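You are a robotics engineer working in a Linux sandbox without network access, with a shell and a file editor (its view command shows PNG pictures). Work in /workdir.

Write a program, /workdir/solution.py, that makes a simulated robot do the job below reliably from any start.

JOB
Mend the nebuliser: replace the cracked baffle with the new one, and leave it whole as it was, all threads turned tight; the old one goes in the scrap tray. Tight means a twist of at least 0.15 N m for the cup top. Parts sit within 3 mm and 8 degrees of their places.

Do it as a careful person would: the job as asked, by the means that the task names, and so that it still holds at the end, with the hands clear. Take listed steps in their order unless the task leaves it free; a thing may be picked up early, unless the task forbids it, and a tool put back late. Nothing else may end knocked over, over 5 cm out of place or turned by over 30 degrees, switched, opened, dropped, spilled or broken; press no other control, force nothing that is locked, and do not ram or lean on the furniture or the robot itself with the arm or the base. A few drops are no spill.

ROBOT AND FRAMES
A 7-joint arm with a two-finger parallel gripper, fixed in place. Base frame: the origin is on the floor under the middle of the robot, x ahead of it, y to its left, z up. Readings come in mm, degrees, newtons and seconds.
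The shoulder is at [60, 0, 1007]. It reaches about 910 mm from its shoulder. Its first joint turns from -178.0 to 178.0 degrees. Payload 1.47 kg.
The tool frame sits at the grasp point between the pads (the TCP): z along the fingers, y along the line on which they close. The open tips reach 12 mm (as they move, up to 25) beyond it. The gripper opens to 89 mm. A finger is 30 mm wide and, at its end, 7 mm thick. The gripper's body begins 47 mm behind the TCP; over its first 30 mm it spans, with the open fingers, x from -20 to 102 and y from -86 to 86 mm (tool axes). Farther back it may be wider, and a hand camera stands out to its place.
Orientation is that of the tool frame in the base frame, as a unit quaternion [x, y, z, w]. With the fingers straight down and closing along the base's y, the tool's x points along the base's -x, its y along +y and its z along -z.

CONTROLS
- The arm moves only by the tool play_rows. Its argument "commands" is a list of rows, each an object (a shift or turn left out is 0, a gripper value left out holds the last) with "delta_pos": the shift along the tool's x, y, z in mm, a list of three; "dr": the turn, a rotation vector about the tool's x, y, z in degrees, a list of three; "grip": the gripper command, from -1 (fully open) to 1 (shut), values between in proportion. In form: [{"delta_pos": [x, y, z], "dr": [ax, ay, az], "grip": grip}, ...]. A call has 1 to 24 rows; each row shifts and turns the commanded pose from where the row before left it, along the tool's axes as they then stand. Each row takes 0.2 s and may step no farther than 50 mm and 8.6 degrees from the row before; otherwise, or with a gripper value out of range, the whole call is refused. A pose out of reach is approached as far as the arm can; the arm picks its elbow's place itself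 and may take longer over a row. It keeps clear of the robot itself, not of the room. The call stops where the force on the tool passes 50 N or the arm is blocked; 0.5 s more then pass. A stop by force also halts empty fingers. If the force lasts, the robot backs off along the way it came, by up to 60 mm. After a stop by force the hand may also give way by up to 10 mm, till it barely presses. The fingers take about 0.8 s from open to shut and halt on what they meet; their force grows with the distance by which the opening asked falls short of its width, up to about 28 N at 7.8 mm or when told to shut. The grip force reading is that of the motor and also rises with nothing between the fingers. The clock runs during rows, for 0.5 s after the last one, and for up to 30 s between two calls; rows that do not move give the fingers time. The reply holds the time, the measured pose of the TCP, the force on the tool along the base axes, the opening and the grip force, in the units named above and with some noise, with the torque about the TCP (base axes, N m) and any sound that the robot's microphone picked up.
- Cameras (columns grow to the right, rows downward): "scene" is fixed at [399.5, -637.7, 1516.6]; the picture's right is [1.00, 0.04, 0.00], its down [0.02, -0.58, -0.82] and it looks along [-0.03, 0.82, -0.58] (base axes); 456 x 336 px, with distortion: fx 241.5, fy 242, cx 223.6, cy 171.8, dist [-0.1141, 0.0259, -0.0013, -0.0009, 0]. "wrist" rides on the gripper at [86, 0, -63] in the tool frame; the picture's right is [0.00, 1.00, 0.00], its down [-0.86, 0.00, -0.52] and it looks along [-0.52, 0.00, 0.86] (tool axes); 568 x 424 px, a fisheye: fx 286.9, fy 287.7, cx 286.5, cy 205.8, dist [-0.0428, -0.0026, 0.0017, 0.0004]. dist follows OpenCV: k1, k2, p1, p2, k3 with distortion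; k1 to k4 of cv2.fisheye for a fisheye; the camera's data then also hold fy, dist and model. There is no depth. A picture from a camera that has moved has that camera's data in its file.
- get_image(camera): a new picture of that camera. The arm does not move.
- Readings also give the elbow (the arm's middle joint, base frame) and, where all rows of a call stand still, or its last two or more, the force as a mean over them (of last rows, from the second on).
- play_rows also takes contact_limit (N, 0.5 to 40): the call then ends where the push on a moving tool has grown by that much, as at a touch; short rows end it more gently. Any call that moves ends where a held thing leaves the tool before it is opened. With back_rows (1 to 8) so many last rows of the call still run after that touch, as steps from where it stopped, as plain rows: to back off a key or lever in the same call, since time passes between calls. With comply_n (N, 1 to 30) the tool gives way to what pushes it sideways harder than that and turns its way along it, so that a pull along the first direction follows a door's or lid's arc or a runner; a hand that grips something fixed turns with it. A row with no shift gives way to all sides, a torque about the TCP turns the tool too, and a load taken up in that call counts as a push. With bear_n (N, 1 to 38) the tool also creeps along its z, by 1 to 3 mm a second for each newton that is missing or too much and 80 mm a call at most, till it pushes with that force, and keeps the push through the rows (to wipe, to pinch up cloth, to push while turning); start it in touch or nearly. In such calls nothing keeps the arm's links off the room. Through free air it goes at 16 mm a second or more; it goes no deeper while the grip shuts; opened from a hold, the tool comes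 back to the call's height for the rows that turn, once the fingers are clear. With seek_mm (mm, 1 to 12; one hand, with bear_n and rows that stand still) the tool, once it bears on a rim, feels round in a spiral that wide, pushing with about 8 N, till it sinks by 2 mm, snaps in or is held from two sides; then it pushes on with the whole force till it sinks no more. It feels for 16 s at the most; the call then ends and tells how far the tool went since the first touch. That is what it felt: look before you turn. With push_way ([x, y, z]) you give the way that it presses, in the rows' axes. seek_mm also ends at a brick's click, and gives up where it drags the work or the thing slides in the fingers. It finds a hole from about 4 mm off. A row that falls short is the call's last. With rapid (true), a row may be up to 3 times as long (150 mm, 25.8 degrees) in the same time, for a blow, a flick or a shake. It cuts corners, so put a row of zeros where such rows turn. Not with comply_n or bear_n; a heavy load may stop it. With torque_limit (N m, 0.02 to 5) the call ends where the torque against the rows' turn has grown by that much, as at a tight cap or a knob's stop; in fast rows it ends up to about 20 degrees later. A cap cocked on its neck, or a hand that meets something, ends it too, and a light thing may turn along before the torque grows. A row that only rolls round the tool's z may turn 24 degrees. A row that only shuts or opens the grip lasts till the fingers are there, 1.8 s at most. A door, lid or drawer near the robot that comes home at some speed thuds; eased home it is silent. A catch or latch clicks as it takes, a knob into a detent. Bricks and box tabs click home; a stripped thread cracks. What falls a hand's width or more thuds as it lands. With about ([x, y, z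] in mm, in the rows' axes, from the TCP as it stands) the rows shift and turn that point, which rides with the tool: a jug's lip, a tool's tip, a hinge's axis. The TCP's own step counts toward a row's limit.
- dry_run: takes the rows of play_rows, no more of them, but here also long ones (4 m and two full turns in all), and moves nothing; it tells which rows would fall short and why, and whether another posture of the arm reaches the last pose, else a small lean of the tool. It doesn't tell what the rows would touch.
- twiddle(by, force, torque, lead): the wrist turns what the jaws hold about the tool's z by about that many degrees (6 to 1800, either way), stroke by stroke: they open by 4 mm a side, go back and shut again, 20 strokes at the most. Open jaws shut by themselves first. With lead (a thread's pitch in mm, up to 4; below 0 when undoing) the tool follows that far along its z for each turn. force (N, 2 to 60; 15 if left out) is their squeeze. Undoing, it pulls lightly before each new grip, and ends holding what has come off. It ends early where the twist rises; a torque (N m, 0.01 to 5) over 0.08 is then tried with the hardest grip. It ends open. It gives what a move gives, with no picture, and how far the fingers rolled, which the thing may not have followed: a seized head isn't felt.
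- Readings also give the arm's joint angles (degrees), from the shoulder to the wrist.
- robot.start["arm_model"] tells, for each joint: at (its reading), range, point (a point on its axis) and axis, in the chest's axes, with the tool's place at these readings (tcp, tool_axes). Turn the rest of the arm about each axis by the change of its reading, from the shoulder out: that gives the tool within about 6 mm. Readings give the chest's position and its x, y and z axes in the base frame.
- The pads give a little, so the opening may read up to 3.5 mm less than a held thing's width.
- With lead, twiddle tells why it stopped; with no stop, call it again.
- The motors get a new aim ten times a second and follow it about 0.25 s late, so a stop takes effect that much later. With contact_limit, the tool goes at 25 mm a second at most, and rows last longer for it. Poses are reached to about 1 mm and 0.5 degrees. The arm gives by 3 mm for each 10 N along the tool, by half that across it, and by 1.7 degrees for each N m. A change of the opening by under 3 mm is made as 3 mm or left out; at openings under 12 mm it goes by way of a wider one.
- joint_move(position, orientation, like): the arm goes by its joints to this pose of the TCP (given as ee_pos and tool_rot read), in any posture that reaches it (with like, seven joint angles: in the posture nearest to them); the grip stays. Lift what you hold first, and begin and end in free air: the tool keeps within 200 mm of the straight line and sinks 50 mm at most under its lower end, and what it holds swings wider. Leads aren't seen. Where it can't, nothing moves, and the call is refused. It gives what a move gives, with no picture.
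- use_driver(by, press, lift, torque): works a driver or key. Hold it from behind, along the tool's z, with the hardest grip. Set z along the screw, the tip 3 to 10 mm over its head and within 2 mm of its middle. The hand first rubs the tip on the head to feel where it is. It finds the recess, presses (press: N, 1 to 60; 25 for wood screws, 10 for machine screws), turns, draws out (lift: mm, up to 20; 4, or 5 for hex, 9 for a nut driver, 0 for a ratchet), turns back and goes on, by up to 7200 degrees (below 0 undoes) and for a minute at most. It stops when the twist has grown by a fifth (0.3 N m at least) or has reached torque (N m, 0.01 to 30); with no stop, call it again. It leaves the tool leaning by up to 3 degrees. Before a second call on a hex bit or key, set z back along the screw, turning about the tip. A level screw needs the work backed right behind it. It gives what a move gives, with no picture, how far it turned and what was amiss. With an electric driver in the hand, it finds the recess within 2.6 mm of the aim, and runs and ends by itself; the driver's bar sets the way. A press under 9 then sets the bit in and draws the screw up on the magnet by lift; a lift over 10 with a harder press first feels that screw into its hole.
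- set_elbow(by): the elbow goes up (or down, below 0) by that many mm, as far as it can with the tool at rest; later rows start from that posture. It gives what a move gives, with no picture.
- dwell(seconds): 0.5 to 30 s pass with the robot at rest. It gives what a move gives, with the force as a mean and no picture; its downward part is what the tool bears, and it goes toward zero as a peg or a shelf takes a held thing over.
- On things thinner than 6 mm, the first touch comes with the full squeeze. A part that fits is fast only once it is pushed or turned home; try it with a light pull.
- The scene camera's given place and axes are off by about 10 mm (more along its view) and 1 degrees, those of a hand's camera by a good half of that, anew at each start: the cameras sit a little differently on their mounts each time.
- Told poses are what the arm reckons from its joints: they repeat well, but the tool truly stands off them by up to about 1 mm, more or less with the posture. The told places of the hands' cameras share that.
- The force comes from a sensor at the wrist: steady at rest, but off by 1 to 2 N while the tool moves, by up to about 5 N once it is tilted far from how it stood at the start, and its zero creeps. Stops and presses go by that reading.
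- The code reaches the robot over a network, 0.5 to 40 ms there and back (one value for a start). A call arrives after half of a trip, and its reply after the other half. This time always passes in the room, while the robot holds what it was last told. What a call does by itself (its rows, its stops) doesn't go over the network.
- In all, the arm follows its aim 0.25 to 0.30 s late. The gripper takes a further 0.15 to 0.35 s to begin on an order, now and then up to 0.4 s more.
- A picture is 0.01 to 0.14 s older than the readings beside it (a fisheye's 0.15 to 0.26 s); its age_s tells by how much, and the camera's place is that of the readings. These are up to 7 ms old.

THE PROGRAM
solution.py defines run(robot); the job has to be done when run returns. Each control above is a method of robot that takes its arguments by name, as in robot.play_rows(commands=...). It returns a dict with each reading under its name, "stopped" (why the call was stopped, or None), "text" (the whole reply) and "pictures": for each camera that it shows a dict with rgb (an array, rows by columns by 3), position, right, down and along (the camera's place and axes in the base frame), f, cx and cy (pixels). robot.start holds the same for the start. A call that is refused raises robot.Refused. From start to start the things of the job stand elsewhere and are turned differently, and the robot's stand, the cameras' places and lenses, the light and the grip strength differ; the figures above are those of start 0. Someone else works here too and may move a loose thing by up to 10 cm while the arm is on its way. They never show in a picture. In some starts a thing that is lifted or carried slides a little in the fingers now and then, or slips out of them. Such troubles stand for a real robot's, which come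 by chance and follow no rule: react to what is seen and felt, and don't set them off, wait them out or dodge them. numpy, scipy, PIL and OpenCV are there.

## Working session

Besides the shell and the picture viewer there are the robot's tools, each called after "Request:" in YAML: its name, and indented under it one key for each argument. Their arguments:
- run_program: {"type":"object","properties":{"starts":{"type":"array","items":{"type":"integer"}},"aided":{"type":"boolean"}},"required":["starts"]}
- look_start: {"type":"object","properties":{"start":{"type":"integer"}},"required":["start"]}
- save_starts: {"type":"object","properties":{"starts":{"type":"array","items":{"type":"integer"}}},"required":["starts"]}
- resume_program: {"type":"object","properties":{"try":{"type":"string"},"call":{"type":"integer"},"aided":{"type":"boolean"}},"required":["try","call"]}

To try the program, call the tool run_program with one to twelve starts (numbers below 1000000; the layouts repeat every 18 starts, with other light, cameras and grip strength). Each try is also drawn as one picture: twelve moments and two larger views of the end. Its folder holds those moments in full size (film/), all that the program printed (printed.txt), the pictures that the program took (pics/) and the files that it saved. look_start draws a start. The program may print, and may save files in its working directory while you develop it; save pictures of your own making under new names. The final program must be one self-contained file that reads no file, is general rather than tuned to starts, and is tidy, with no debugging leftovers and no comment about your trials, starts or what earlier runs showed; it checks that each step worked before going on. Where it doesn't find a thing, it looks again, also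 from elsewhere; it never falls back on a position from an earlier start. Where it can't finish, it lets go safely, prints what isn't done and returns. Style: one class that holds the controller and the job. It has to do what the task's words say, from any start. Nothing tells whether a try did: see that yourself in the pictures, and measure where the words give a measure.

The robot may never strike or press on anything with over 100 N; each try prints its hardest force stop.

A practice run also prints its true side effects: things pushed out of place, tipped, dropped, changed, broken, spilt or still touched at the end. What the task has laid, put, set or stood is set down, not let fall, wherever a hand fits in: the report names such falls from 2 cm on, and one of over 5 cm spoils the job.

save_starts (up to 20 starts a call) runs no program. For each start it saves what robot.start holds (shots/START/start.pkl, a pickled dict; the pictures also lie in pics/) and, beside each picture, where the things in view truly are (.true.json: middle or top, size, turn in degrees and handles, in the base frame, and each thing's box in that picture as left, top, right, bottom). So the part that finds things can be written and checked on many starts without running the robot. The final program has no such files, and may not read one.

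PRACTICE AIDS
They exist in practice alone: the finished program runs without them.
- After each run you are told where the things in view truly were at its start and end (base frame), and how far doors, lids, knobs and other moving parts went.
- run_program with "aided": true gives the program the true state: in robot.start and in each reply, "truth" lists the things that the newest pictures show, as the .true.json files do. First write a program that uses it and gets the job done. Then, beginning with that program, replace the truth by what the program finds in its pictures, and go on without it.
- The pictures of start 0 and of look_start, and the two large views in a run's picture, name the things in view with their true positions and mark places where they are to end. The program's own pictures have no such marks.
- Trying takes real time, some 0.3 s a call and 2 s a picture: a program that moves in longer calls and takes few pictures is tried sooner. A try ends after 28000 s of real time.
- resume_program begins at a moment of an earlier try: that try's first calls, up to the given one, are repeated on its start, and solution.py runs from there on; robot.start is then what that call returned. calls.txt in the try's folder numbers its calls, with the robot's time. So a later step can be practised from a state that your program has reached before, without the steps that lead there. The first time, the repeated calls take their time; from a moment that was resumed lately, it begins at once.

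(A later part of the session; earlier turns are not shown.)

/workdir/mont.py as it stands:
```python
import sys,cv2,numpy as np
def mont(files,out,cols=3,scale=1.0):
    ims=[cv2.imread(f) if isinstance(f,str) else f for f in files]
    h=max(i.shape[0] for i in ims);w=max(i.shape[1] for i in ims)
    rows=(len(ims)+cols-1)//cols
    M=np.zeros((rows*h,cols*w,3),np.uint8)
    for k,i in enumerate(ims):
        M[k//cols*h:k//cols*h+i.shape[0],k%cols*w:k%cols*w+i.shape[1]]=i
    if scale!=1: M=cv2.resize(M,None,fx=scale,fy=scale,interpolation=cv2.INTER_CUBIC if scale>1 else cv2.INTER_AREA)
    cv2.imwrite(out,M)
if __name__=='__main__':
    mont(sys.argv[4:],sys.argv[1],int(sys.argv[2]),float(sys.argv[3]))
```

```bash
cd /workdir && cat tail.py ed.py m1.py ds.py; ls runs | tail -12; ls runs/018_start8
```

```text
# ---- development logging
import builtins, pickle, functools, traceback, time as _time
LOG = open('log.txt', 'w'); PICS = []; TRUTH = {}; DEPTH = [0]; COUNT = [0]; NOW = [0]
np.set_printoptions(precision=1, suppress=True, linewidth=200)
def log(*a): builtins.print('%4d %5.0f' % (COUNT[0], NOW[0]), ' ' * DEPTH[0], *a, file=LOG, flush=True)
def print(*a): log('PRINT', *a); builtins.print(*a)
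class Budget(BaseException): pass
class Spy:
    def __init__(s, r): s.r = r; s.start = r.start; s.Refused = r.Refused; s.m = None
    def __getattr__(s, name):
        def f(**k):
            COUNT[0] += 1
            if COUNT[0] > BUDGET: raise Budget()
            r = getattr(s.r, name)(**k)
            for x in r.get('truth') or []:
                o = TRUTH.get(x['name'])
                if o and 'centre' in x and 'shirt' not in x['name'] and (x['name'] not in [p.name for p in (MOUTHPIECE, CUP_TOP, GUARD, OLD_BAFFLE, NEW_BAFFLE)] or abs(x['tilt'] - o['tilt']) > 8) and length(np.subtract(o['centre'], x['centre'])) > 2.5: log('MOVED', x['name'], o['centre'], x['centre'], x['yaw'], x['tilt'])
                TRUTH[x['name']] = x
            if name == 'get_image':
                P = dict(r['pictures']['wrist']); m = s.m
                P.update(png=cv2.imencode('.jpg', P.pop('rgb'), [1, 97, cv2.IMWRITE_JPEG_SAMPLING_FACTOR, cv2.IMWRITE_JPEG_SAMPLING_FACTOR_444])[1], known=dict(TRUTH), ee=m.tcp, R=m.axes, tag=str(COUNT[0]), grey=m.grey, mount=m.mount); PICS.append(P)
            else:
                NOW[0] = r['time']
                x = [l[:150] for l in r['text'].split('\n') if not l.startswith(('mean force', 'chest', 'elbow', 'truth', 'pictures', 'time:', 'ee_pos', 'tool_rot', 'ft_force:', 'ft_torque:', 'width', 'grip_force', 'joint')) and 'as much as was asked' not in l and 'stops so far' not in l]
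                if x: log('#', np.array(r['ee_pos']), r['width'], x)
                if 'bear_n' in k: log('bear', k['bear_n'], np.array(r['ee_pos']), r['ft_force'])
            return r
        return f
def brief(v):
    if isinstance(v, Record): return getattr(v, 'name', None) or getattr(v, 'colour', None) or 'at %s m=%.2f' % (v.place, getattr(v, 'match', -1)) if not hasattr(v, 'rgb') else 'view'
    if isinstance(v, (list, tuple)): return '[' + ','.join(brief(x) for x in v[:3]) + ']'
    if isinstance(v, dict) or callable(v): return '.'
    return '%.1f' % v if isinstance(v, float) else str(v)
def err(part, pose):
    t = TRUTH.get(part.name)
    if not t: return ''
    c = np.vstack(part.pieces); c = pose.place + pose.axes @ ((c.min(0) + c.max(0)) / 2)
    return 'err %s tilt %d/%.0f' % (c - t['centre'], t['tilt'], np.degrees(np.arccos(np.clip(pose.axes[2, 2], -1, 1)))) + (' yaw %.0f' % wrap(bearing(pose.axes[:, 0]) + 90 - t['yaw']) if part is MOUTHPIECE else '')
def cuperr(m):
    t = TRUTH.get('loan nebuliser')
    return 'cup %s front %.1f ' % (m.cup, m.front) + ('err %s %.1f' % (m.cup - (t['centre'] + 36 * way(t['yaw']) - 57 * UP), wrap(m.front + 90 - t['yaw'])) if t and m.cup is not None else '')
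EXTRA = dict(spot=lambda m, p: brief(m.poses[p.name]) + ' ' + err(p, m.poses[p.name]) + ' last %.2f' % LAST[0], check_seated=lambda m, p: brief(m.poses[p.name]) + err(p, m.poses[p.name]),
    examine=lambda m, p, x: '%.2f ' % LAST[0] + err(p, m.poses[p.name]),
    follow_grip=lambda m, v: '%s m=%.2f %s' % (m.grip.place, LAST[0], err(m.held, m.held_pose)), take_hold=lambda m, p: '%s %s' % (m.grip.place, m.grip.width),
    fit_mount=lambda m, *a: '%.2f %s %s' % (LAST[0], m.mount, cuperr(m)), find_nebuliser=lambda m, *a: cuperr(m), aim_at_cup=lambda m, *a: cuperr(m), sight_trays=lambda m, v: '%s %s' % (m.tray, brief(m.poses.get('new baffle'))),
    tap=lambda m, *a: '%s %s' % (m.held_pose.place - m.cup, m.reading['ft_force']), screw_tight=lambda m: str(TQ[-30:]))
LAST = [0]; TQ = []
_fit = fit
def fit(*a, **k):
    f = _fit(*a, **k); LAST[0] = f.match; return f
def traced(name):
    f = getattr(Mender, name)
    def g(m, *a, **k):
        big = name not in EXTRA and name not in ('spout_heading', 'free_spot', 'guesses')
        if big: log('>', name, *map(brief, a))
        DEPTH[0] += 1
        try: r = f(m, *a, **k)
        finally: DEPTH[0] -= 1
        if not big or r is not None: log('<', name, *map(brief, a), '=', brief(r), EXTRA[name](m, *a) if name in EXTRA else '')
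        return r
    setattr(Mender, name, g)
for _n in list(EXTRA) + 'survey sight_cup calibrate spout_heading seek guesses free_spot pick set_down park take_off scrap put_on insert push_on slip_off_baffle withdraw'.split():
    if hasattr(Mender, _n): traced(_n)
_roll = Mender.roll
def _r(m, *a, **k):
    r = _roll(m, *a, **k); TQ.append(m.reading['ft_torque'][2]); return r
Mender.roll = _r
BUDGET = 650
def job(m): m.mend()
def run(robot):
    spy = Spy(robot); m = spy.m = Mender(spy)
    try: job(m)
    except BaseException: print(traceback.format_exc()[-900:])
    finally:
        pickle.dump(PICS, open('pics.pkl', 'wb')); pickle.dump({k: v for k, v in m.__dict__.items() if k not in ('robot', 'reading')}, open('state.pkl', 'wb'))
        log('END', [(k, v['centre'], v['yaw'], v['tilt']) for k, v in TRUTH.items() if k in ('mouthpiece', 'cup top', 'loan nebuliser')])
def sub(f,*pairs):
    s=open(f).read()
    for a,b in zip(pairs[::2],pairs[1::2]):
        assert s.count(a)==1,(s.count(a),a)
        s=s.replace(a,b)
    open(f,'w').write(s)
from ds import *
import sys
L=pics(sys.argv[1])
print([(i,P['tag']) for i,P in enumerate(L)])
idx=eval(sys.argv[2])
mont([bgr(L[i]) for i in idx],'pics/m.png',cols=int(sys.argv[3]) if len(sys.argv)>3 else 3,scale=float(sys.argv[4]) if len(sys.argv)>4 else 1)
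import pickle,glob,cv2,numpy as np
from mont import mont
def pics(d):
    d=glob.glob(f'runs/*{d}')[-1] if not d.startswith('runs') else d
    L=pickle.load(open(d+'/pics.pkl','rb'))
    for P in L: P['rgb']=cv2.imdecode(P['png'],1); P['run']=d
    return L
def bgr(P,label=True):
    im=np.ascontiguousarray(P['rgb'][...,::-1])
    if label: cv2.putText(im,P['run'][5:]+' '+P['tag'],(5,18),0,.6,(0,255,255),1)
    return im
016_start6
016_start7
016_start8
017_start10
017_start3
017_start8
018_start0
018_start12
018_start13
018_start3
018_start4
018_start8
calls.txt
film
film.png
log.txt
pics
pics.pkl
printed.txt
solution.py
state.pkl
```

```bash
cd /workdir && cut -c1-260 runs/018_start8/log.txt
```

```text
   1     4  > survey
   5     8   > sight_cup [view,view]
   7    11    < find_nebuliser teal = True cup [520.9 -93.4 747. ] front 169.6 err [ 0.1 -3.   7. ] -0.4
   7    11   < sight_cup [view,view] = True 
   7    11   > calibrate [.,.]
  16    27    < fit_mount [view,view,view] [30,30,30] = True 0.88 [-4.7  0.2  4.  -0.1  0.1 -0.2] cup [521.1 -88.9 739. ] front 169.6 err [ 0.4  1.5 -1. ] -0.4
  25    43    < fit_mount [view,view,view] [30,30,0] = True 0.90 [-4.7 -0.7  3.8 -0.4 -0.   0.2] cup [521.  -88.9 740.1] front 169.6 err [0.3 1.5 0.1] -0.4
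  25    43    < spout_heading view = 0.4 
  25    43   < calibrate [.,.] = True 
  25    43   < sight_trays [view,view] = True [ 611.  -301.9  744.1] at [614.  157.1 744.1] m=-1.00
  25    43  > take_off mouthpiece
  25    43   > pick mouthpiece
  28    45    < spot mouthpiece = 0.2 at [521.2 -88.9 879.1] m=1.00 err [0.6 0.3 0.9] tilt 0/0 yaw -1 last 1.00
  30    46    < spot mouthpiece = 1.0 at [521.5 -87.9 879.1] m=0.99 err [0.8 1.1 0.9] tilt 0/0 yaw -0 last 0.99
  35    53    < take_hold mouthpiece = None [ 0.1 -0.1 29.5] 26.8
  38    60    # [521.1 -88.9 918.2] 26.8 ['heard: pop']
  41    67   > park
  41    67    < free_spot . = [[497.  151.1 740.1],19.1] 
  41    67    > set_down [497.  151.1 740.1] 19.1 0.0
  43    70     < follow_grip view = None [ 0.1 -0.1 30.1] m=0.89 err [1.1 0.9 0.6] tilt 3/1 yaw -1
  47    78    < set_down [497.  151.1 740.1] 19.1 0.0 = True 
  48    78    < spot mouthpiece = 1.1 at [507.9 155.3 740.1] m=0.97 err [0.7 1.4 0.9] tilt 0/0 yaw -1 last 0.97
  48    78  > take_off cup top
  48    78   > pick cup top
  52    86    < spot cup top = 0.5 at [521.1 -88.4 845.1] m=0.94 err [1.1 0.6 0.1] tilt 0/0 last 0.94
  54    88    < spot cup top = 0.3 at [521.3 -88.5 845.1] m=0.95 err [1.3 0.5 0.1] tilt 0/0 last 0.95
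  59    95    < take_hold cup top = None [-0.1  0.  28.1] 44.5
  65   107    < take_hold cup top = None [ 0.4 -0.  28.4] 44.9
  71   120    < take_hold cup top = None [ 0.7 -0.1 28.5] 43.9
  77   133    < take_hold cup top = None [ 0.3 -0.  28.5] 44.5
  83   146    < take_hold cup top = None [-0.2  0.1 27.7] 44.9
  87   156   > park
  87   156    < free_spot . = [[ 449.  -340.9  740.1],-41.2] 
  87   156    > set_down [ 449.  -340.9  740.1] -41.2 -0.0
  90   162     < follow_grip view = None [-0.1  0.1 34.5] m=0.98 err [-0.1  1.1  0.5] tilt 2/0
  94   170    < set_down [ 449.  -340.9  740.1] -41.2 -0.0 = True 
  95   170    < spot cup top = 0.7 at [ 449.8 -341.8  740.1] m=0.99 err [0.8 0.2 0.1] tilt 0/0 last 0.99
  95   170  > take_off spray guard
  95   170   > pick spray guard
  98   175    < spot spray guard = 0.6 at [521.3 -88.4 835.1] m=1.00 err [0.3 0.6 0.6] tilt 0/0 last 1.00
 100   176    < spot spray guard = 0.2 at [521.1 -88.6 835.1] m=0.98 err [0.1 0.4 0.6] tilt 0/0 last 0.98
 105   182    < take_hold spray guard = None [ 0.1 -0.1 47.1] 22.8
 105   182    > slip_off_baffle
 108   187   > park
 108   187    < free_spot . = [[473.  247.1 740.1],30.9] 
 108   187    > set_down [473.  247.1 740.1] 30.9 -0.2
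 110   191     < follow_grip view = None [ 0.2 -0.1 46.7] m=1.00 err [-0.7  0.5 -0. ] tilt 0/0
 114   199    < set_down [473.  247.1 740.1] 30.9 -0.2 = True 
 115   199    < spot spray guard = 0.3 at [473.5 247.9 740.1] m=1.00 err [-0.5  0.9  0.6] tilt 0/0 last 1.00
 115   199  > scrap cracked baffle
 115   199   > pick cracked baffle
 118   204    < spot cracked baffle = 0.9 at [521.8 -88.5 832.1] m=0.82 err [0.8 0.5 0.1] tilt 0/0 last 0.82
 120   206    < spot cracked baffle = 0.2 at [521.7 -88.4 832.1] m=0.99 err [0.7 0.6 0.1] tilt 0/0 last 0.99
 122   210    < take_hold cracked baffle = None [-0.1 -0.  50.1] 14.8
 124   212   MOVED cracked baffle [521.0, -89.0, 897.0] [520.0, -253.0, 935.0] -119.0 16
 125   214   > set_down [ 611.  -301.9  744.1] -28.7 0
 126   214    MOVED cracked baffle [520.0, -253.0, 935.0] [610.0, -302.0, 818.0] -119.0 0
 127   217    < follow_grip view = None [-0.2 -0.  49.4] m=0.82 err [ 1.2 -0.1  1.2] tilt 0/1
 131   225   < set_down [ 611.  -301.9  744.1] -28.7 0 = True 
 132   225   < spot cracked baffle = 0.8 at [ 610.7 -301.2  744.1] m=0.91 err [0.7 0.8 0.1] tilt 0/0 last 0.91
 134   227  > put_on new baffle
 134   227   > pick new baffle
 137   233    < spot new baffle = 2.6 at [611.6 156.2 744.1] m=1.00 err [0.6 1.2 0.1] tilt 0/0 last 1.00
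 139   234    < spot new baffle = 0.3 at [611.3 156.2 744.1] m=1.00 err [0.3 1.2 0.1] tilt 0/0 last 1.00
 144   240    < take_hold new baffle = None [-0.9 -0.  50.4] 14.8
 145   242   > insert -9.9
 147   246     < follow_grip view = None [-0.9 -0.  50. ] m=1.00 err [0.3 0.6 0.5] tilt 0/1
 147   246    < aim_at_cup -9.9 = None cup [521.  -88.9 740.1] front 170.8 err [0.3 1.5 0.1] 0.8
 151   255    < tap [ 0. -0.  0.] 88 = 92.2 [-0.  -0.1 92.2] [0.1, -0.1, 0.9]
 151   255   < insert -9.9 = 114 
 157   264   < check_seated new baffle = None at [521.4 -88.9 830.7] m=0.95err [ 0.4  1.1 -1.3] tilt 0/0
 157   264  > put_on spray guard
 157   264   > pick spray guard
 160   268    < spot spray guard = 0.3 at [473.7 247.8 740.1] m=1.00 err [-0.3  0.8  0.6] tilt 0/0 last 1.00
 162   270    < spot spray guard = 0.1 at [473.8 247.8 740.1] m=1.00 err [-0.2  0.8  0.6] tilt 0/0 last 1.00
 166   276    < take_hold spray guard = None [-0.2 -0.  47.1] 22.8
 167   278   > insert -8.8
 169   282     < follow_grip view = None [-0.1 -0.1 46.2] m=0.98 err [-0.3  0.3  1.3] tilt 0/0
 169   282    < aim_at_cup -8.8 = None cup [521.1 -89.3 740.1] front 170.7 err [0.3 1.2 0.1] 0.7
 175   290    < tap [ 0. -0.  0.] 91 = 112.4 [  0.8  -0.3 112.4] [-0.2, -0.5, 0.2]
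 180   299    < tap [ 1.2 -0.2  0. ] 91 = 95.8 [ 1.5  0.6 95.8] [0.1, -0.1, 1.1]
 180   299   < insert -8.8 = 132 
 186   308   < check_seated spray guard = None at [523.  -88.5 835.9] m=0.99err [1.  0.5 1.4] tilt 0/0
 186   308  > put_on cup top
 186   308   > pick cup top
 189   313    < spot cup top = 0.4 at [ 450.1 -341.7  740.1] m=0.98 err [1.1 0.3 0.1] tilt 0/0 last 0.98
 191   314    < spot cup top = 0.4 at [ 449.7 -341.6  740.1] m=0.93 err [0.7 0.4 0.1] tilt 0/0 last 0.93
 196   321    < take_hold cup top = None [ 1.   0.  28.4] 44.9
 197   324   > insert 129.0
 200   330     < follow_grip view = None [ 1.   0.1 28.2] m=0.97 err [0.9 0.2 0.6] tilt 0/0
 200   330    < aim_at_cup 129.0 = None cup [522.2 -88.6 740.1] front 170.2 err [1.5 1.9 0.1] 0.2
 205   337    < tap [-2.5 -2.   0. ] 105 = 114.4 [ -2.1  -2.  114.4] [0.4, -0.9, 1.2]
 207   340    < tap [-0.  0.  0.] 101 = 111.2 [ -0.6  -0.4 111.2] [0.1, -1.1, 1.0]
 207   340   < insert 129.0 = 114.4 
 212   352    < take_hold cup top = None [ 0.2  0.1 27.2] 43.6
 216   363    < take_hold cup top = None [ 0.5 -0.  27.3] 44.9
 241   382   < screw_tight = None [0.01, 0.0, 0.0, 0.02, 0.04, 0.02, 0.03, 0.02, 0.02, 0.04, 0.01, 0.08, 0.13, 0.17, 0.19, 0.16, 0.22, 0.21, 0.22, 0.24, 0.27, 0.23, 0.26, 0.27, 0.27, 0.27, 0.26, 0.27, 0.27, 0.51]
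 247   392   < check_seated cup top = None at [522.4 -89.2 845.1] m=0.91err [0.4 0.8 0.1] tilt 0/0
 247   392  > put_on mouthpiece
 247   392   > pick mouthpiece
 250   397    < spot mouthpiece = 0.4 at [507.9 154.9 740.1] m=0.96 err [0.7 0.9 0.9] tilt 0/0 yaw -0 last 0.96
 252   398    < spot mouthpiece = 0.5 at [507.4 154.7 740.1] m=0.97 err [0.3 0.7 0.9] tilt 0/0 yaw -0 last 0.97
 257   404    < take_hold mouthpiece = None [ 0.2  0.  28.9] 26.8
 258   407   > insert -9.4
 260   410     < follow_grip view = None [ 0.2 -0.  29.4] m=0.97 err [0.9 0.9 0.4] tilt 0/0 yaw -0
 260   410    < aim_at_cup -9.4 = None cup [522.6 -90.  740.1] front 171.5 err [0.2 0.6 0.1] 0.5
 263   415    < tap [0.5 3.2 0. ] 139 = 150.6 [  0.7   2.9 150.6] [-0.4, -0.4, 1.0]
 267   419    < tap [ 0. -0.  0.] 135 = 149.0 [ -0.3   0.6 149. ] [-0.5, 0.5, 1.5]
 267   419   < insert -9.4 = 150.6 
 267   419   > push_on 150.6
 268   422    bear 10 [522.  -89.4 913.9] [-1.0, 0.1, 7.2]
 272   428    < spout_heading view = 0.0 
 276   436    bear 16 [526.2 -90.  942.5] [-1.9, -0.1, 14.9]
 277   438    bear 20 [525.5 -89.8 941.8] [-1.3, -0.7, 19.5]
 278   440    bear 24 [525.7 -89.9 941.5] [-1.1, -0.5, 23.8]
 279   442    bear 28 [525.9 -90.  941. ] [0.2, -0.6, 27.5]
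 280   443    # [525.1 -89.7 937.8] 0.0 ['heard: snap', 'stopped in row 3: the force on the tool passed its limit at 50 N (the readings are from after the stop); the commanded pose is now the measured one']
 280   443    bear 33 [525.1 -89.7 937.8] [-0.2, -0.7, 1.3]
 286   452   < check_seated mouthpiece = None at [522.3 -89.2 878.6] m=0.91err [0.6 0.5 0.4] tilt 0/0 yaw -0
 288   454   < spout_heading view = -0.0 
 288   454  > withdraw
 289   457  PRINT The nebuliser is mended.
 289   457  END [('loan nebuliser', [528.0, -55.0, 797.0], -99.0, 0), ('cup top', [522.0, -90.0, 868.0], -145.0, 0), ('mouthpiece', [510.0, -88.0, 898.0], -98.0, 0)]
```

```bash
cd /workdir && for r in 3 0 4 12 13; do echo == $r; grep -n -A40 '> push_on' runs/018_start$r/log.txt | grep -E 'bear|#|spout' | cut -c1-230; done
```

```text
== 3
123- 303   446    bear 10 [687.5 -12.2 913.1] [-3.8, -0.8, 8.8]
124- 307   452    < spout_heading view = -0.2 
125- 311   460    bear 16 [690.7 -13.4 941.8] [-3.2, -0.3, 15.0]
126- 312   462    bear 20 [690.6 -13.5 941.3] [-2.4, 0.0, 19.4]
127- 313   464    bear 24 [690.9 -13.5 940.6] [-2.1, -0.3, 24.5]
128- 314   466    # [690.6 -14.1 937.4] 0.0 ['heard: snap', 'stopped in row 7: the force on the tool passed its limit at 50 N (the readings are from after the stop); the commanded pose is now the measured one']
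129- 314   466    bear 28 [690.6 -14.1 937.4] [-0.8, 0.1, 0.1]
131- 322   478   < spout_heading view = -0.3 
== 0
115- 280   429    bear 10 [618.1 -64.7 912.9] [-2.3, 0.8, 9.1]
116- 284   436    < spout_heading view = -0.5 
117- 288   444    bear 16 [623.3 -63.2 941.8] [-1.0, 0.2, 14.2]
118- 289   446    bear 20 [623.3 -63.3 941. ] [-1.2, 0.2, 18.9]
119- 290   448    # [623.2 -63.1 937.2] 0.0 ['heard: snap']
120- 290   448    bear 24 [623.2 -63.1 937.2] [-4.1, 1.2, 23.0]
122- 298   460   < spout_heading view = 0.4 
== 4
117- 278   432    bear 10 [511.6  -4.8 912.4] [-2.9, -1.0, 10.2]
118- 282   438    < spout_heading view = -1.0 
119- 286   446    bear 16 [515.9  -3.6 941.1] [-1.7, -0.2, 13.8]
120- 287   448    # [515.7  -3.5 937.1] 0.0 ['heard: snap']
121- 287   448    bear 20 [515.7  -3.5 937.1] [-4.1, -0.2, 20.8]
123- 295   460   < spout_heading view = -1.4 
== 12
111- 254   395    bear 10 [480.6  -0.2 911.8] [-1.7, -0.7, 9.5]
112- 258   401    < spout_heading view = -1.9 
113- 262   409    bear 16 [483.7  -0.9 941.2] [-2.8, -0.3, 16.2]
114- 263   411    # [483.7  -0.7 936.9] 0.0 ['heard: snap']
115- 263   411    bear 20 [483.7  -0.7 936.9] [-2.9, -0.4, 20.8]
117- 271   423   < spout_heading view = -1.3 
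== 13
111- 264   408    bear 10 [502.3  24.2 912.5] [-2.4, -1.4, 9.8]
112- 268   414    < spout_heading view = -0.2 
113- 272   423    bear 16 [507.1  24.6 942.2] [-2.2, -1.5, 15.3]
114- 273   425    bear 20 [507.5  24.3 941.7] [-1.3, -0.6, 19.9]
115- 274   427    bear 24 [507.9  24.7 941. ] [-0.8, -1.0, 23.8]
116- 275   428    # [507.4  25.  937.1] 0.0 ['heard: snap']
117- 275   428    bear 28 [507.4  25.  937.1] [-1.5, -1.3, 26.7]
119- 283   440   < spout_heading view = -0.0 
```

Request:
run_program:
  starts: [19,20,23,24,25,27,28,29,32,33,34,35]
  aided: true

```text
start 19: the program ran to its end; ended at 440 s after 300 calls; force stops 0; side effects: none; picture: runs/019_start19/film.png
truly, at the start (base frame, mm): loan nebuliser middle [608.0, 26.0, 797.0], turned -71.0 degrees; new baffle middle [638.0, 274.0, 764.0], turned 97.0 degrees; cup top middle [619.0, -7.0, 868.0], turned -71.0 degrees; mouthpiece middle [608.0, -11.0, 898.0], turned -71.0 degrees; scrap tray inside top [621.0, -222.0, 744.0], turned -73.0 degrees
truly, at the end (base frame, mm): loan nebuliser middle [607.0, 25.0, 797.0], turned -72.0 degrees; cup top middle [618.0, -8.0, 868.0], turned 39.0 degrees; mouthpiece middle [607.0, -12.0, 898.0], turned -70.0 degrees; cracked baffle middle [625.0, -220.0, 764.0], turned -88.0 degrees; scrap tray inside top [621.0, -222.0, 744.0], turned -73.0 degrees; scrap tray middle [621.0, -222.0, 755.0], turned -73.0 degrees; white spares tray middle [635.0, 230.0, 744.0], turned -91.0 degrees; nebuliser leaflet middle [854.0, 78.0, 873.0], turned -100.0 degrees
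The nebuliser is mended.

start 20: the program ran to its end; ended at 425 s after 266 calls; force stops 0; side effects: none; picture: runs/019_start20/film.png
truly, at the start (base frame, mm): loan nebuliser middle [414.0, -106.0, 797.0], turned -93.0 degrees; new baffle middle [485.0, 113.0, 764.0], turned -84.0 degrees; cup top middle [413.0, -141.0, 868.0], turned -93.0 degrees; mouthpiece middle [400.0, -140.0, 898.0], turned -93.0 degrees; scrap tray inside top [552.0, -327.0, 744.0], turned -77.0 degrees; green t-shirt middle [447.0, -563.0, 792.0], its own corners (two of the hem, then the upper outer ends) [[557.0, -538.0, 795.0], [554.0, -614.0, 789.0], [475.0, -630.0, 791.0], [478.0, -501.0, 792.0]], the middle of its top edge [559.0, -561.0, 791.0], 28% lying open; folded green t-shirt middle [466.0, -560.0, 771.0], turned -89.0 degrees; folded green t-shirt middle [465.0, -568.0, 750.0], turned -91.0 degrees; scrap tray middle [552.0, -327.0, 755.0], turned -77.0 degrees
truly, at the end (base frame, mm): loan nebuliser middle [413.0, -106.0, 797.0], turned -94.0 degrees; cup top middle [411.0, -141.0, 868.0], turned 27.0 degrees; mouthpiece middle [399.0, -140.0, 898.0], turned -92.0 degrees; cracked baffle middle [558.0, -327.0, 764.0], turned -124.0 degrees; scrap tray inside top [552.0, -327.0, 744.0], turned -77.0 degrees; white spares tray middle [485.0, 113.0, 744.0], turned -84.0 degrees
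The nebuliser is mended.

start 23: the program ran to its end; ended at 463 s after 297 calls; force stops 1, the hardest at 52 N; side effects: none; picture: runs/019_start23/film.png
truly, at the start (base frame, mm): loan nebuliser middle [689.0, 77.0, 797.0], turned -75.0 degrees; new baffle middle [595.0, 318.0, 764.0], turned 20.0 degrees; cup top middle [698.0, 43.0, 868.0], turned -75.0 degrees; mouthpiece middle [687.0, 40.0, 898.0], turned -75.0 degrees; scrap tray inside top [668.0, -164.0, 744.0], turned -81.0 degrees
truly, at the end (base frame, mm): loan nebuliser middle [689.0, 76.0, 797.0], turned -76.0 degrees; cup top middle [697.0, 42.0, 868.0], turned 38.0 degrees; mouthpiece middle [686.0, 39.0, 898.0], turned -73.0 degrees; cracked baffle middle [671.0, -164.0, 764.0], turned -104.0 degrees; scrap tray inside top [668.0, -164.0, 744.0], turned -81.0 degrees; scrap tray middle [668.0, -164.0, 755.0], turned -81.0 degrees; nebuliser leaflet middle [903.0, 55.0, 873.0], turned -90.0 degrees; white spares tray middle [626.0, 330.0, 744.0], turned -74.0 degrees
The nebuliser is mended.

start 24: the program ran to its end; ended at 948 s after 303 calls; force stops 0; side effects: none; picture: runs/019_start24/film.png
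truly, at the start (base frame, mm): loan nebuliser middle [444.0, -62.0, 797.0], turned -122.0 degrees; new baffle middle [538.0, 184.0, 764.0], turned -32.0 degrees; cup top middle [425.0, -92.0, 868.0], turned -122.0 degrees; mouthpiece middle [415.0, -85.0, 898.0], turned -122.0 degrees; scrap tray inside top [495.0, -310.0, 744.0], turned -118.0 degrees; white spares tray middle [522.0, 178.0, 744.0], turned -67.0 degrees
truly, at the end (base frame, mm): loan nebuliser middle [443.0, -62.0, 797.0], turned -122.0 degrees; new baffle middle [538.0, 184.0, 764.0], turned -32.0 degrees; cup top middle [425.0, -92.0, 868.0], turned -122.0 degrees; mouthpiece middle [478.0, -336.0, 761.0], turned 135.0 degrees; cracked baffle middle [425.0, -92.0, 852.0], turned -122.0 degrees; scrap tray inside top [496.0, -310.0, 744.0], turned -118.0 degrees; scrap tray middle [496.0, -310.0, 755.0], turned -118.0 degrees
Trouble: the mouthpiece left the fingers.
Trouble: the mouthpiece is not to be found.
Trouble: the mouthpiece is not to be found.
Trouble: the mouthpiece is not to be found.
Trouble: the mouthpiece is not to be found.
Not done: take off the mouthpiece; take off the cup top; take off the spray guard; scrap the cracked baffle; fit the new baffle; fit the spray guard; fit the cup top; fit the mouthpiece.

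start 25: the program ran to its end; ended at 427 s after 277 calls; force stops 0; side effects: none; picture: runs/019_start25/film.png
truly, at the start (base frame, mm): loan nebuliser middle [564.0, -87.0, 797.0], turned -68.0 degrees; new baffle middle [550.0, 167.0, 764.0], turned -23.0 degrees; cup top middle [577.0, -119.0, 868.0], turned -68.0 degrees; mouthpiece middle [566.0, -124.0, 898.0], turned -68.0 degrees; scrap tray inside top [558.0, -331.0, 744.0], turned -103.0 degrees
truly, at the end (base frame, mm): loan nebuliser middle [564.0, -87.0, 797.0], turned -68.0 degrees; cup top middle [577.0, -119.0, 868.0], turned 51.0 degrees; mouthpiece middle [566.0, -124.0, 898.0], turned -67.0 degrees; cracked baffle middle [562.0, -328.0, 764.0], turned -126.0 degrees; scrap tray inside top [558.0, -331.0, 744.0], turned -103.0 degrees; scrap tray middle [558.0, -331.0, 755.0], turned -103.0 degrees; white spares tray middle [582.0, 173.0, 744.0], turned -59.0 degrees; nebuliser leaflet middle [826.0, -169.0, 873.0], turned -85.0 degrees
The nebuliser is mended.

start 27: the program ran to its end; ended at 460 s after 281 calls; force stops 0; side effects: nb top on the floor; picture: runs/019_start27/film.png
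truly, at the start (base frame, mm): loan nebuliser middle [459.0, 67.0, 797.0], turned -107.0 degrees; new baffle middle [510.0, 365.0, 764.0], turned -25.0 degrees; cup top middle [448.0, 34.0, 868.0], turned -107.0 degrees; mouthpiece middle [437.0, 37.0, 898.0], turned -107.0 degrees; scrap tray inside top [536.0, -173.0, 744.0], turned -79.0 degrees
truly, at the end (base frame, mm): loan nebuliser middle [458.0, 67.0, 797.0], turned -108.0 degrees; new baffle middle [448.0, 33.0, 852.0], turned -81.0 degrees; spray guard middle [448.0, 33.0, 853.0], turned -107.0 degrees; mouthpiece middle [376.0, -110.0, 759.0], turned -110.0 degrees; cracked baffle middle [538.0, -170.0, 764.0], turned -128.0 degrees; scrap tray inside top [536.0, -173.0, 744.0], turned -79.0 degrees; scrap tray middle [536.0, -173.0, 755.0], turned -79.0 degrees
Trouble: the fingers missed the mouthpiece.
Trouble: the cup top left the fingers.
Trouble: the cup top is not to be found.
Trouble: the cup top is not to be found.
Trouble: the cup top is not to be found.
Trouble: the cup top is not to be found.
Not done: fit the cup top; fit the mouthpiece.

start 28: the program ran to its end; ended at 486 s after 308 calls; force stops 0; side effects: none; picture: runs/019_start28/film.png
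truly, at the start (base frame, mm): loan nebuliser middle [600.0, -74.0, 797.0], turned -103.0 degrees; new baffle middle [544.0, 207.0, 764.0], turned -170.0 degrees; cup top middle [592.0, -108.0, 868.0], turned -103.0 degrees; mouthpiece middle [581.0, -106.0, 898.0], turned -103.0 degrees; scrap tray inside top [599.0, -286.0, 744.0], turned -98.0 degrees; scrap tray middle [599.0, -286.0, 755.0], turned -98.0 degrees
truly, at the end (base frame, mm): loan nebuliser middle [600.0, -75.0, 797.0], turned -103.0 degrees; cup top middle [592.0, -109.0, 868.0], turned 128.0 degrees; mouthpiece middle [580.0, -106.0, 898.0], turned -101.0 degrees; cracked baffle middle [601.0, -285.0, 764.0], turned -117.0 degrees; scrap tray inside top [599.0, -286.0, 744.0], turned -98.0 degrees; scrap tray middle [599.0, -286.0, 755.0], turned -98.0 degrees; nebuliser leaflet middle [841.0, -63.0, 873.0], turned -87.0 degrees; white spares tray middle [566.0, 194.0, 744.0], turned -106.0 degrees
The nebuliser is mended.

start 29: the program ran to its end; ended at 315 s after 208 calls; force stops 0; side effects: nb top on the floor; picture: runs/019_start29/film.png
truly, at the start (base frame, mm): loan nebuliser middle [558.0, 8.0, 797.0], turned -107.0 degrees; new baffle middle [504.0, 255.0, 764.0], turned 93.0 degrees; cup top middle [548.0, -25.0, 868.0], turned -107.0 degrees; mouthpiece middle [536.0, -22.0, 898.0], turned -107.0 degrees; scrap tray inside top [569.0, -212.0, 744.0], turned -81.0 degrees; green t-shirt middle [447.0, -463.0, 792.0], its own corners (two of the hem, then the upper outer ends) [[557.0, -438.0, 795.0], [554.0, -514.0, 789.0], [475.0, -530.0, 791.0], [478.0, -401.0, 792.0]], the middle of its top edge [559.0, -461.0, 791.0], 28% lying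 open; folded green t-shirt middle [466.0, -460.0, 771.0], turned -89.0 degrees; folded green t-shirt middle [465.0, -468.0, 750.0], turned -91.0 degrees
truly, at the end (base frame, mm): loan nebuliser middle [534.0, 10.0, 797.0], turned -69.0 degrees; new baffle middle [504.0, 255.0, 764.0], turned 93.0 degrees; spray guard middle [547.0, -23.0, 853.0], turned -70.0 degrees; cup top middle [-202.0, -207.0, 23.0], turned -20.0 degrees; mouthpiece middle [381.0, -288.0, 759.0], turned 135.0 degrees; cracked baffle middle [547.0, -23.0, 852.0], turned -72.0 degrees; scrap tray inside top [569.0, -212.0, 744.0], turned -81.0 degrees; scrap tray middle [569.0, -212.0, 755.0], turned -81.0 degrees; white spares tray middle [532.0, 220.0, 744.0], turned -93.0 degrees; nebuliser leaflet middle [774.0, 10.0, 873.0], turned -93.0 degrees
Trouble: the mouthpiece left the fingers.
Trouble: the cup top does not come off.
Trouble: the cup top left the fingers.
Trouble: the cup top is not to be found.
Trouble: the cup top is not to be found.
Trouble: the cup top is not to be found.
Not done: take off the cup top; take off the spray guard; scrap the cracked baffle; fit the new baffle; fit the spray guard; fit the cup top; fit the mouthpiece.

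start 32: the program ran to its end; ended at 619 s after 450 calls; force stops 0; side effects: none; picture: runs/019_start32/film.png
truly, at the start (base frame, mm): loan nebuliser middle [535.0, -23.0, 797.0], turned -99.0 degrees; new baffle middle [504.0, 166.0, 764.0], turned -91.0 degrees; cup top middle [529.0, -58.0, 868.0], turned -99.0 degrees; mouthpiece middle [517.0, -56.0, 898.0], turned -99.0 degrees; scrap tray inside top [539.0, -252.0, 744.0], turned -113.0 degrees
truly, at the end (base frame, mm): loan nebuliser middle [536.0, -24.0, 797.0], turned -100.0 degrees; cup top middle [529.0, -58.0, 868.0], turned 20.0 degrees; mouthpiece middle [517.0, -56.0, 898.0], turned -98.0 degrees; cracked baffle middle [541.0, -250.0, 764.0], turned -118.0 degrees; scrap tray inside top [539.0, -252.0, 744.0], turned -113.0 degrees; white spares tray middle [504.0, 166.0, 744.0], turned -91.0 degrees; scrap tray middle [539.0, -252.0, 755.0], turned -113.0 degrees; nebuliser leaflet middle [778.0, -38.0, 873.0], turned -95.0 degrees
Trouble: the mouthpiece does not go in.
Trouble: the mouthpiece does not go in.
The nebuliser is mended.

start 33: the program ran to its end; ended at 623 s after 349 calls; force stops 1, the hardest at 61 N; side effects: none; picture: runs/019_start33/film.png
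truly, at the start (base frame, mm): loan nebuliser middle [539.0, -50.0, 797.0], turned -104.0 degrees; new baffle middle [538.0, 202.0, 764.0], turned -17.0 degrees; cup top middle [531.0, -84.0, 868.0], turned -104.0 degrees; mouthpiece middle [519.0, -81.0, 898.0], turned -104.0 degrees; scrap tray inside top [562.0, -300.0, 744.0], turned -99.0 degrees; scrap tray middle [562.0, -300.0, 755.0], turned -99.0 degrees
truly, at the end (base frame, mm): loan nebuliser middle [539.0, -50.0, 797.0], turned -105.0 degrees; cup top middle [530.0, -84.0, 868.0], turned 15.0 degrees; mouthpiece middle [518.0, -81.0, 898.0], turned -103.0 degrees; cracked baffle middle [565.0, -299.0, 764.0], turned -122.0 degrees; scrap tray inside top [562.0, -300.0, 744.0], turned -99.0 degrees; scrap tray middle [562.0, -300.0, 755.0], turned -99.0 degrees; white spares tray middle [568.0, 165.0, 744.0], turned -91.0 degrees
Trouble: the arm was stopped on its way.
The nebuliser is mended.

start 34: the program ran to its end; ended at 434 s after 280 calls; force stops 0; side effects: none; picture: runs/019_start34/film.png
truly, at the start (base frame, mm): loan nebuliser middle [614.0, -132.0, 797.0], turned -80.0 degrees; new baffle middle [684.0, 109.0, 764.0], turned 1.0 degrees; cup top middle [620.0, -166.0, 868.0], turned -80.0 degrees; mouthpiece middle [608.0, -168.0, 898.0], turned -80.0 degrees; scrap tray inside top [665.0, -356.0, 744.0], turned -81.0 degrees
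truly, at the end (base frame, mm): loan nebuliser middle [612.0, -132.0, 797.0], turned -82.0 degrees; cup top middle [617.0, -167.0, 868.0], turned 37.0 degrees; mouthpiece middle [605.0, -169.0, 898.0], turned -80.0 degrees; cracked baffle middle [664.0, -354.0, 764.0], turned -115.0 degrees; scrap tray inside top [665.0, -356.0, 744.0], turned -81.0 degrees; scrap tray middle [665.0, -356.0, 755.0], turned -81.0 degrees; white spares tray middle [681.0, 76.0, 744.0], turned -67.0 degrees
The nebuliser is mended.

start 35: the program ran to its end; ended at 475 s after 310 calls; force stops 0; side effects: none; picture: runs/019_start35/film.png
truly, at the start (base frame, mm): loan nebuliser middle [660.0, 51.0, 797.0], turned -83.0 degrees; new baffle middle [595.0, 258.0, 764.0], turned -173.0 degrees; cup top middle [664.0, 17.0, 868.0], turned -83.0 degrees; mouthpiece middle [652.0, 15.0, 898.0], turned -83.0 degrees; scrap tray inside top [609.0, -222.0, 744.0], turned -80.0 degrees; white spares tray middle [613.0, 246.0, 744.0], turned -57.0 degrees
truly, at the end (base frame, mm): loan nebuliser middle [660.0, 50.0, 797.0], turned -83.0 degrees; cup top middle [665.0, 15.0, 868.0], turned 117.0 degrees; mouthpiece middle [653.0, 13.0, 898.0], turned -79.0 degrees; cracked baffle middle [613.0, -220.0, 764.0], turned -107.0 degrees; scrap tray inside top [609.0, -222.0, 744.0], turned -80.0 degrees; nebuliser leaflet middle [868.0, 32.0, 873.0], turned -91.0 degrees; scrap tray middle [609.0, -222.0, 755.0], turned -80.0 degrees; white spares tray middle [613.0, 246.0, 744.0], turned -57.0 degrees
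The nebuliser is mended.
```

```bash
cd /workdir && for r in 24 29; do echo == $r; cut -c1-240 runs/019_start$r/log.txt | sed -n '10,52p'; done
```

```text
== 24
  25    43   < sight_trays [view,view] = True [ 500.  -313.5  743.8] at [539.  184.5 743.8] m=-1.00
  25    43  > take_off mouthpiece
  25    43   > pick mouthpiece
  28    46    < spot mouthpiece = 0.5 at [425.3 -91.9 878.8] m=0.92 err [ 0.2 -0.9  0.6] tilt 0/0 yaw 1 last 0.92
  30    47    < spot mouthpiece = 0.5 at [425.2 -91.5 878.8] m=0.95 err [ 0.1 -0.2  0.6] tilt 0/0 yaw 0 last 0.95
  33    52    < take_hold mouthpiece = None [-0.3 -0.  28.9] 26.9
  36    59    # [424.8 -91.5 917.7] 26.9 ['heard: pop']
  38    64   > park
  38    64    < free_spot . = [[ 365.  -235.5  739.8],-37.7] 
  38    64    > set_down [ 365.  -235.5  739.8] -37.7 0.1
  39    64     MOVED mouthpiece [415.0, -84.0, 955.0] [474.0, -333.0, 762.0] 133.0 160
  39    66     # [ 372.8 -242.5  866.2] 0.0 ['heard: thud', 'stopped in row 9: the held thing left the tool; the commanded pose is now the measured one']
  39    66  PRINT Trouble: the mouthpiece left the fingers.
  40    66  MOVED mouthpiece [474.0, -333.0, 762.0] [478.0, -336.0, 761.0] 135.0 173
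  40    69  > take_off mouthpiece
  40    69   > pick mouthpiece
  43    72    < spot mouthpiece = None at [ 372.7 -242.3  837.3] m=-1.00 err [-115.6  101.1   96. ] tilt 173/0 yaw 96 last 0.26
  43    72    > seek mouthpiece
  48    77     < guesses mouthpiece [view,view] = [[566.  163.5 739.8],[533.  -25.5 878.8],[458.  178.5 739.8]] 
  52   102     < examine mouthpiece [566.  163.5 739.8] = False 0.35 err [-114.6  101.1   96. ] tilt 173/0 yaw 96
  56   112     < examine mouthpiece [533.  -25.5 878.8] = False 0.31 err [-114.6  101.1   96. ] tilt 173/0 yaw 96
  60   120     < guesses mouthpiece [view,view] = [[686.  127.5 739.8],[ 638.  -148.5  739.8],[572.  175.5 739.8]] 
  64   145     < examine mouthpiece [686.  127.5 739.8] = False 0.38 err [-114.6  101.1   96. ] tilt 173/0 yaw 96
  68   156     < examine mouthpiece [ 638.  -148.5  739.8] = False 0.31 err [-114.6  101.1   96. ] tilt 173/0 yaw 96
  72   165     < guesses mouthpiece [view,view] = [[ 533.  -460.5  739.8],[ 446.  -268.5  739.8],[ 386.  -463.5  739.8]] 
  76   183     < examine mouthpiece [ 533.  -460.5  739.8] = False 0.48 err [-114.6  101.1   96. ] tilt 173/0 yaw 96
  80   193     < examine mouthpiece [ 446.  -268.5  739.8] = False 0.38 err [-114.6  101.1   96. ] tilt 173/0 yaw 96
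  84   201     < guesses mouthpiece [view,view] = [[ 296.  -742.5  739.8],[452.  -64.5 809.8],[ 770.  -316.5  739.8]] 
  89   229     < examine mouthpiece [ 296.  -742.5  739.8] = False 0.20 err [-114.6  101.1   96. ] tilt 173/0 yaw 96
  94   241     < examine mouthpiece [452.  -64.5 809.8] = False 0.33 err [-114.6  101.1   96. ] tilt 173/0 yaw 96
  98   251     < guesses mouthpiece [view,view] = [[ 509.  -454.5  739.8],[ 629.  -250.5  739.8],[ 629.  -178.5  739.8]] 
 102   275     < examine mouthpiece [ 509.  -454.5  739.8] = False 0.23 err [-114.6  101.1   96. ] tilt 173/0 yaw 96
 106   286     < examine mouthpiece [ 629.  -250.5  739.8] = False 0.55 err [-114.6  101.1   96. ] tilt 173/0 yaw 96
 106   286  PRINT Trouble: the mouthpiece is not to be found.
 107   291  > take_off mouthpiece
 107   291   > pick mouthpiece
 110   296    < spot mouthpiece = None at [ 372.7 -242.3  837.3] m=-1.00 err [-114.6  101.1   96. ] tilt 173/0 yaw 96 last 0.21
 110   296    > seek mouthpiece
 115   301     < guesses mouthpiece [view,view] = [[659.  109.5 739.8],[656.  106.5 739.8],[659.  106.5 739.8]] 
 119   331     < examine mouthpiece [659.  109.5 739.8] = False 0.45 err [-114.6  101.1   96. ] tilt 173/0 yaw 96
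 123   342     < examine mouthpiece [656.  106.5 739.8] = False 0.57 err [-114.6  101.1   96. ] tilt 173/0 yaw 96
 127   352     < guesses mouthpiece [view,view] = [[ 767.  -253.5  739.8],[662.   85.5 739.8],[662.   88.5 739.8]] 
 128   352      MOVED nebuliser leaflet [734.0, -64.0, 873.0] [799.0, -82.0, 873.0] -80.0 0
== 29
  25    42   < sight_trays [view,view] = True [ 572.  -211.4  743.4] at [506.  253.6 743.4] m=-1.00
  25    42  > take_off mouthpiece
  25    42   > pick mouthpiece
  28    45    < spot mouthpiece = 0.7 at [548.6 -25.6 878.4] m=0.90 err [ 1.3 -0.1  0.2] tilt 0/0 yaw -0 last 0.90
  30    46    < spot mouthpiece = 0.4 at [548.2 -25.5 878.4] m=0.86 err [ 0.9 -0.   0.2] tilt 0/0 yaw 0 last 0.86
  35    54    < take_hold mouthpiece = None [-0.5  0.1 28.6] 26.9
  39    63    # [547.9 -25.7 917.7] 26.9 ['heard: pop']
  41    68   > park
  41    68    < free_spot . = [[380.   -1.4 739.4],-0.2] 
  41    68    > set_down [380.   -1.4 739.4] -0.2 0.1
  42    68     MOVED mouthpiece [535.0, -22.0, 956.0] [459.0, 116.0, 774.0] -48.0 98
  42    70     # [390.6  -2.5 897.7] 0.0 ['stopped in row 8: the held thing left the tool; the commanded pose is now the measured one']
  42    70  PRINT Trouble: the mouthpiece left the fingers.
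  43    73  > take_off mouthpiece
  43    73   > pick mouthpiece
  46    76    < spot mouthpiece = None at [390.2  -2.6 869.1] m=-1.00 err [ -35.7 -138.5  136.8] tilt 92/0 yaw 131 last 0.35
  46    76    > seek mouthpiece
  51    81     < guesses mouthpiece [view,view] = [[404.  139.6 739.4],[ 344.  -379.4  739.4],[ 485.  -349.4  739.4]] 
  55   100     < examine mouthpiece [404.  139.6 739.4] = True 0.77 err [-0.   0.1  0.1] tilt 92/91 yaw 123
  58   108    < spot mouthpiece = 2.6 at [422.  112.3 753.3] m=0.87 err [-0.1 -2.1  0.1] tilt 92/91 yaw 121 last 0.87
  60   109    < spot mouthpiece = 0.7 at [421.3 112.5 753.3] m=0.77 err [-0.8 -2.  -0. ] tilt 92/91 yaw 121 last 0.77
  64   115    < take_hold mouthpiece = None [-15.2  11.9  32.4] 50.4
  65   118   > park
  65   118    < free_spot . = [[ 380.  -289.4  739.4],-42.1] 
  65   118    > set_down [ 380.  -289.4  739.4] -42.1 57.6
  66   118     MOVED mouthpiece [413.0, 136.0, 797.0] [381.0, -288.0, 909.0] 135.0 2
  68   125     < follow_grip view = None [-14.   11.9  31.5] m=0.79 err [ 0.   0.1 -1.2] tilt 2/1 yaw -0
  72   133    < set_down [ 380.  -289.4  739.4] -42.1 57.6 = True 
  73   133    < spot mouthpiece = 1.1 at [ 372.4 -296.4  739.4] m=0.96 err [-0.2  0.   0.2] tilt 0/0 yaw 0 last 0.96
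  73   133  > take_off cup top
  73   133   > pick cup top
  74   137    # [ 414.9 -160.9  950.3] 70.3 ['out of reach, approached as far as the arm can: row 11 (row 11: joint 6, 7 at its end (1 is at the shoulder); short by 15.0 mm and 5.0 degrees)']
  76   138    < spot cup top = None at [548.  -25.4 844.4] m=-1.00 err [-0.  -0.4 -0.6] tilt 0/0 last 0.19
  76   138    > seek cup top
  81   145     < guesses cup top [view,view] = [[542.  -22.4 844.4],[551.  -25.4 809.4]] 
  85   152     < examine cup top [542.  -22.4 844.4] = True 1.00 err [ 0.1 -0.7 -0.6] tilt 0/0
  86   156    # [520.7 -42.9 954.3] 88.9 ['out of reach, approached as far as the arm can: row 13 (row 13: joint 6, 7 at its end (1 is at the shoulder); short by 3.0 mm and 8.0 degrees)']
  89   158    < spot cup top = 0.1 at [548.1 -25.8 844.4] m=0.94 err [ 0.1 -0.8 -0.6] tilt 0/0 last 0.94
  90   159    # [520.3 -43.3 954.5] 70.7 ['out of reach, approached as far as the arm can: row 2 (row 2: joint 6, 7 at its end (1 is at the shoulder); short by 3.0 mm and 8.0 degrees)']
  91   159    < spot cup top = 0.2 at [548.  -25.6 844.4] m=0.91 err [ 0.  -0.6 -0.6] tilt 0/0 last 0.91
  92   163    # [535.  -34.4 903.1] 70.7 ['out of reach, approached as far as the arm can: row 15 (row 15: joint 6, 7 at its end (1 is at the shoulder); short by 5.0 mm and 0.0 degrees)']
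  93   163    # [537.2 -31.3 898.4] 70.7 ['out of reach, approached as far as the arm can: row 1 (row 1: joint 6, 7 at its end (1 is at the shoulder); short by 7.0 mm and 0.0 degrees)']
  94   164    # [539.5 -29.9 893.8] 70.7 ['out of reach, approached as far as the arm can: row 1 (row 1: joint 6, 7 at its end (1 is at the shoulder); short by 7.0 mm and 0.0 degrees)']
```

```bash
cd /workdir && cut -c1-240 runs/019_start27/log.txt | sed -n '10,36p'; grep -A16 '> put_on cup top' runs/019_start27/log.txt | head -24 | cut -c1-240
```

```text
  25    42   < sight_trays [view,view] = True [ 538.4 -173.9  743.9] at [511.4 363.1 743.9] m=-1.00
  25    42  > take_off mouthpiece
  25    42   > pick mouthpiece
  28    45    < spot mouthpiece = 0.6 at [448.8  32.6 878.9] m=0.77 err [ 0.  -5.2  0.7] tilt 0/0 yaw 21 last 0.77
  30    47    < spot mouthpiece = 0.5 at [448.4  32.9 878.9] m=0.98 err [ 0.1 -0.5  0.7] tilt 0/0 yaw -1 last 0.98
  36    56  PRINT Trouble: the fingers missed the mouthpiece.
  37    58  > take_off mouthpiece
  37    58   > pick mouthpiece
  40    62    < spot mouthpiece = 0.7 at [448.   32.4 878.9] m=0.85 err [ 0.4 -1.  -0.3] tilt 2/0 yaw 0 last 0.85
  42    63    < spot mouthpiece = 0.2 at [447.8  32.5 878.9] m=0.87 err [ 0.3 -0.9 -0.3] tilt 2/0 yaw 0 last 0.87
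  44    68    < take_hold mouthpiece = None [-0.4 -0.  28.7] 27.2
  47    75    # [448.   32.9 916.4] 27.2 ['heard: pop']
  50    82   > park
  50    82    < free_spot . = [[ 376.4 -110.9  739.9],-19.3] 
  50    82    > set_down [ 376.4 -110.9  739.9] -19.3 0.4
  52    85     < follow_grip view = None [-0.4  0.  28.4] m=0.88 err [-0.7 -0.5  0.1] tilt 2/0 yaw 1
  56    93    < set_down [ 376.4 -110.9  739.9] -19.3 0.4 = True 
  57    93    < spot mouthpiece = 1.0 at [ 387.5 -114.6  739.9] m=0.96 err [ 0.4 -0.4  0.7] tilt 0/0 yaw -1 last 0.96
  57    93  > take_off cup top
  57    93   > pick cup top
  60    99    < spot cup top = 0.5 at [448.   32.8 844.9] m=0.97 err [-0.  -1.2 -0.1] tilt 0/0 last 0.97
  62   100    < spot cup top = 0.5 at [448.1  33.3 844.9] m=1.00 err [ 0.1 -0.7 -0.1] tilt 0/0 last 1.00
  65   106    < take_hold cup top = None [ 0.5  0.  28.1] 44.8
  71   119    < take_hold cup top = None [ 1.3 -0.1 28. ] 44.5
  77   132    < take_hold cup top = None [ 1.2 -0.1 28. ] 44.0
  81   142   > park
  81   142    < free_spot . = [[352.4 249.1 739.9],40.4] 
 173   287  > put_on cup top
 173   287   > pick cup top
 176   292    < spot cup top = 0.4 at [352.4 249.1 739.9] m=0.90 err [ 0.4 -0.9 -0.1] tilt 0/0 last 0.90
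 178   294    < spot cup top = 0.2 at [352.6 249.  739.9] m=0.96 err [ 0.6 -1.  -0.1] tilt 0/0 last 0.96
 180   299    < take_hold cup top = None [-0.  -0.  28.2] 44.0
 181   301   > insert 144.8
 182   301     MOVED cup top [353.0, 250.0, 807.0] [225.0, 241.0, 458.0] -55.0 95
 182   303     # [389.1 177.1 949.5] 24.3 ['heard: thud', 'stopped in row 8: the held thing left the tool; the commanded pose is now the measured one']
 182   303  PRINT Trouble: the cup top left the fingers.
 183   306  # [389.4 176.5 999.5] 0.0 ['heard: thud']
 183   306  > put_on cup top
 183   306   > pick cup top
 187   314    < spot cup top = None at [389.1 177.3 921.3] m=-1.00 err [3411.1  216.2  921.3] tilt 90/0 last 0.00
 187   314    > seek cup top
 192   322     < guesses cup top [view,view] = [] 
 196   328     < guesses cup top [view,view] = [] 
 200   334     < guesses cup top [view,view] = [] 
 204   341     < guesses cup top [view,view] = [] 
 208   346     < guesses cup top [view,view] = [] 
 208   346  PRINT Trouble: the cup top is not to be found.
 208   346  > put_on cup top
 208   346   > pick cup top
 211   351    < spot cup top = None at [389.1 177.3 921.3] m=-1.00 err [3411.1  216.2  921.3] tilt 90/0 last 0.00
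 211   351    > seek cup top
```

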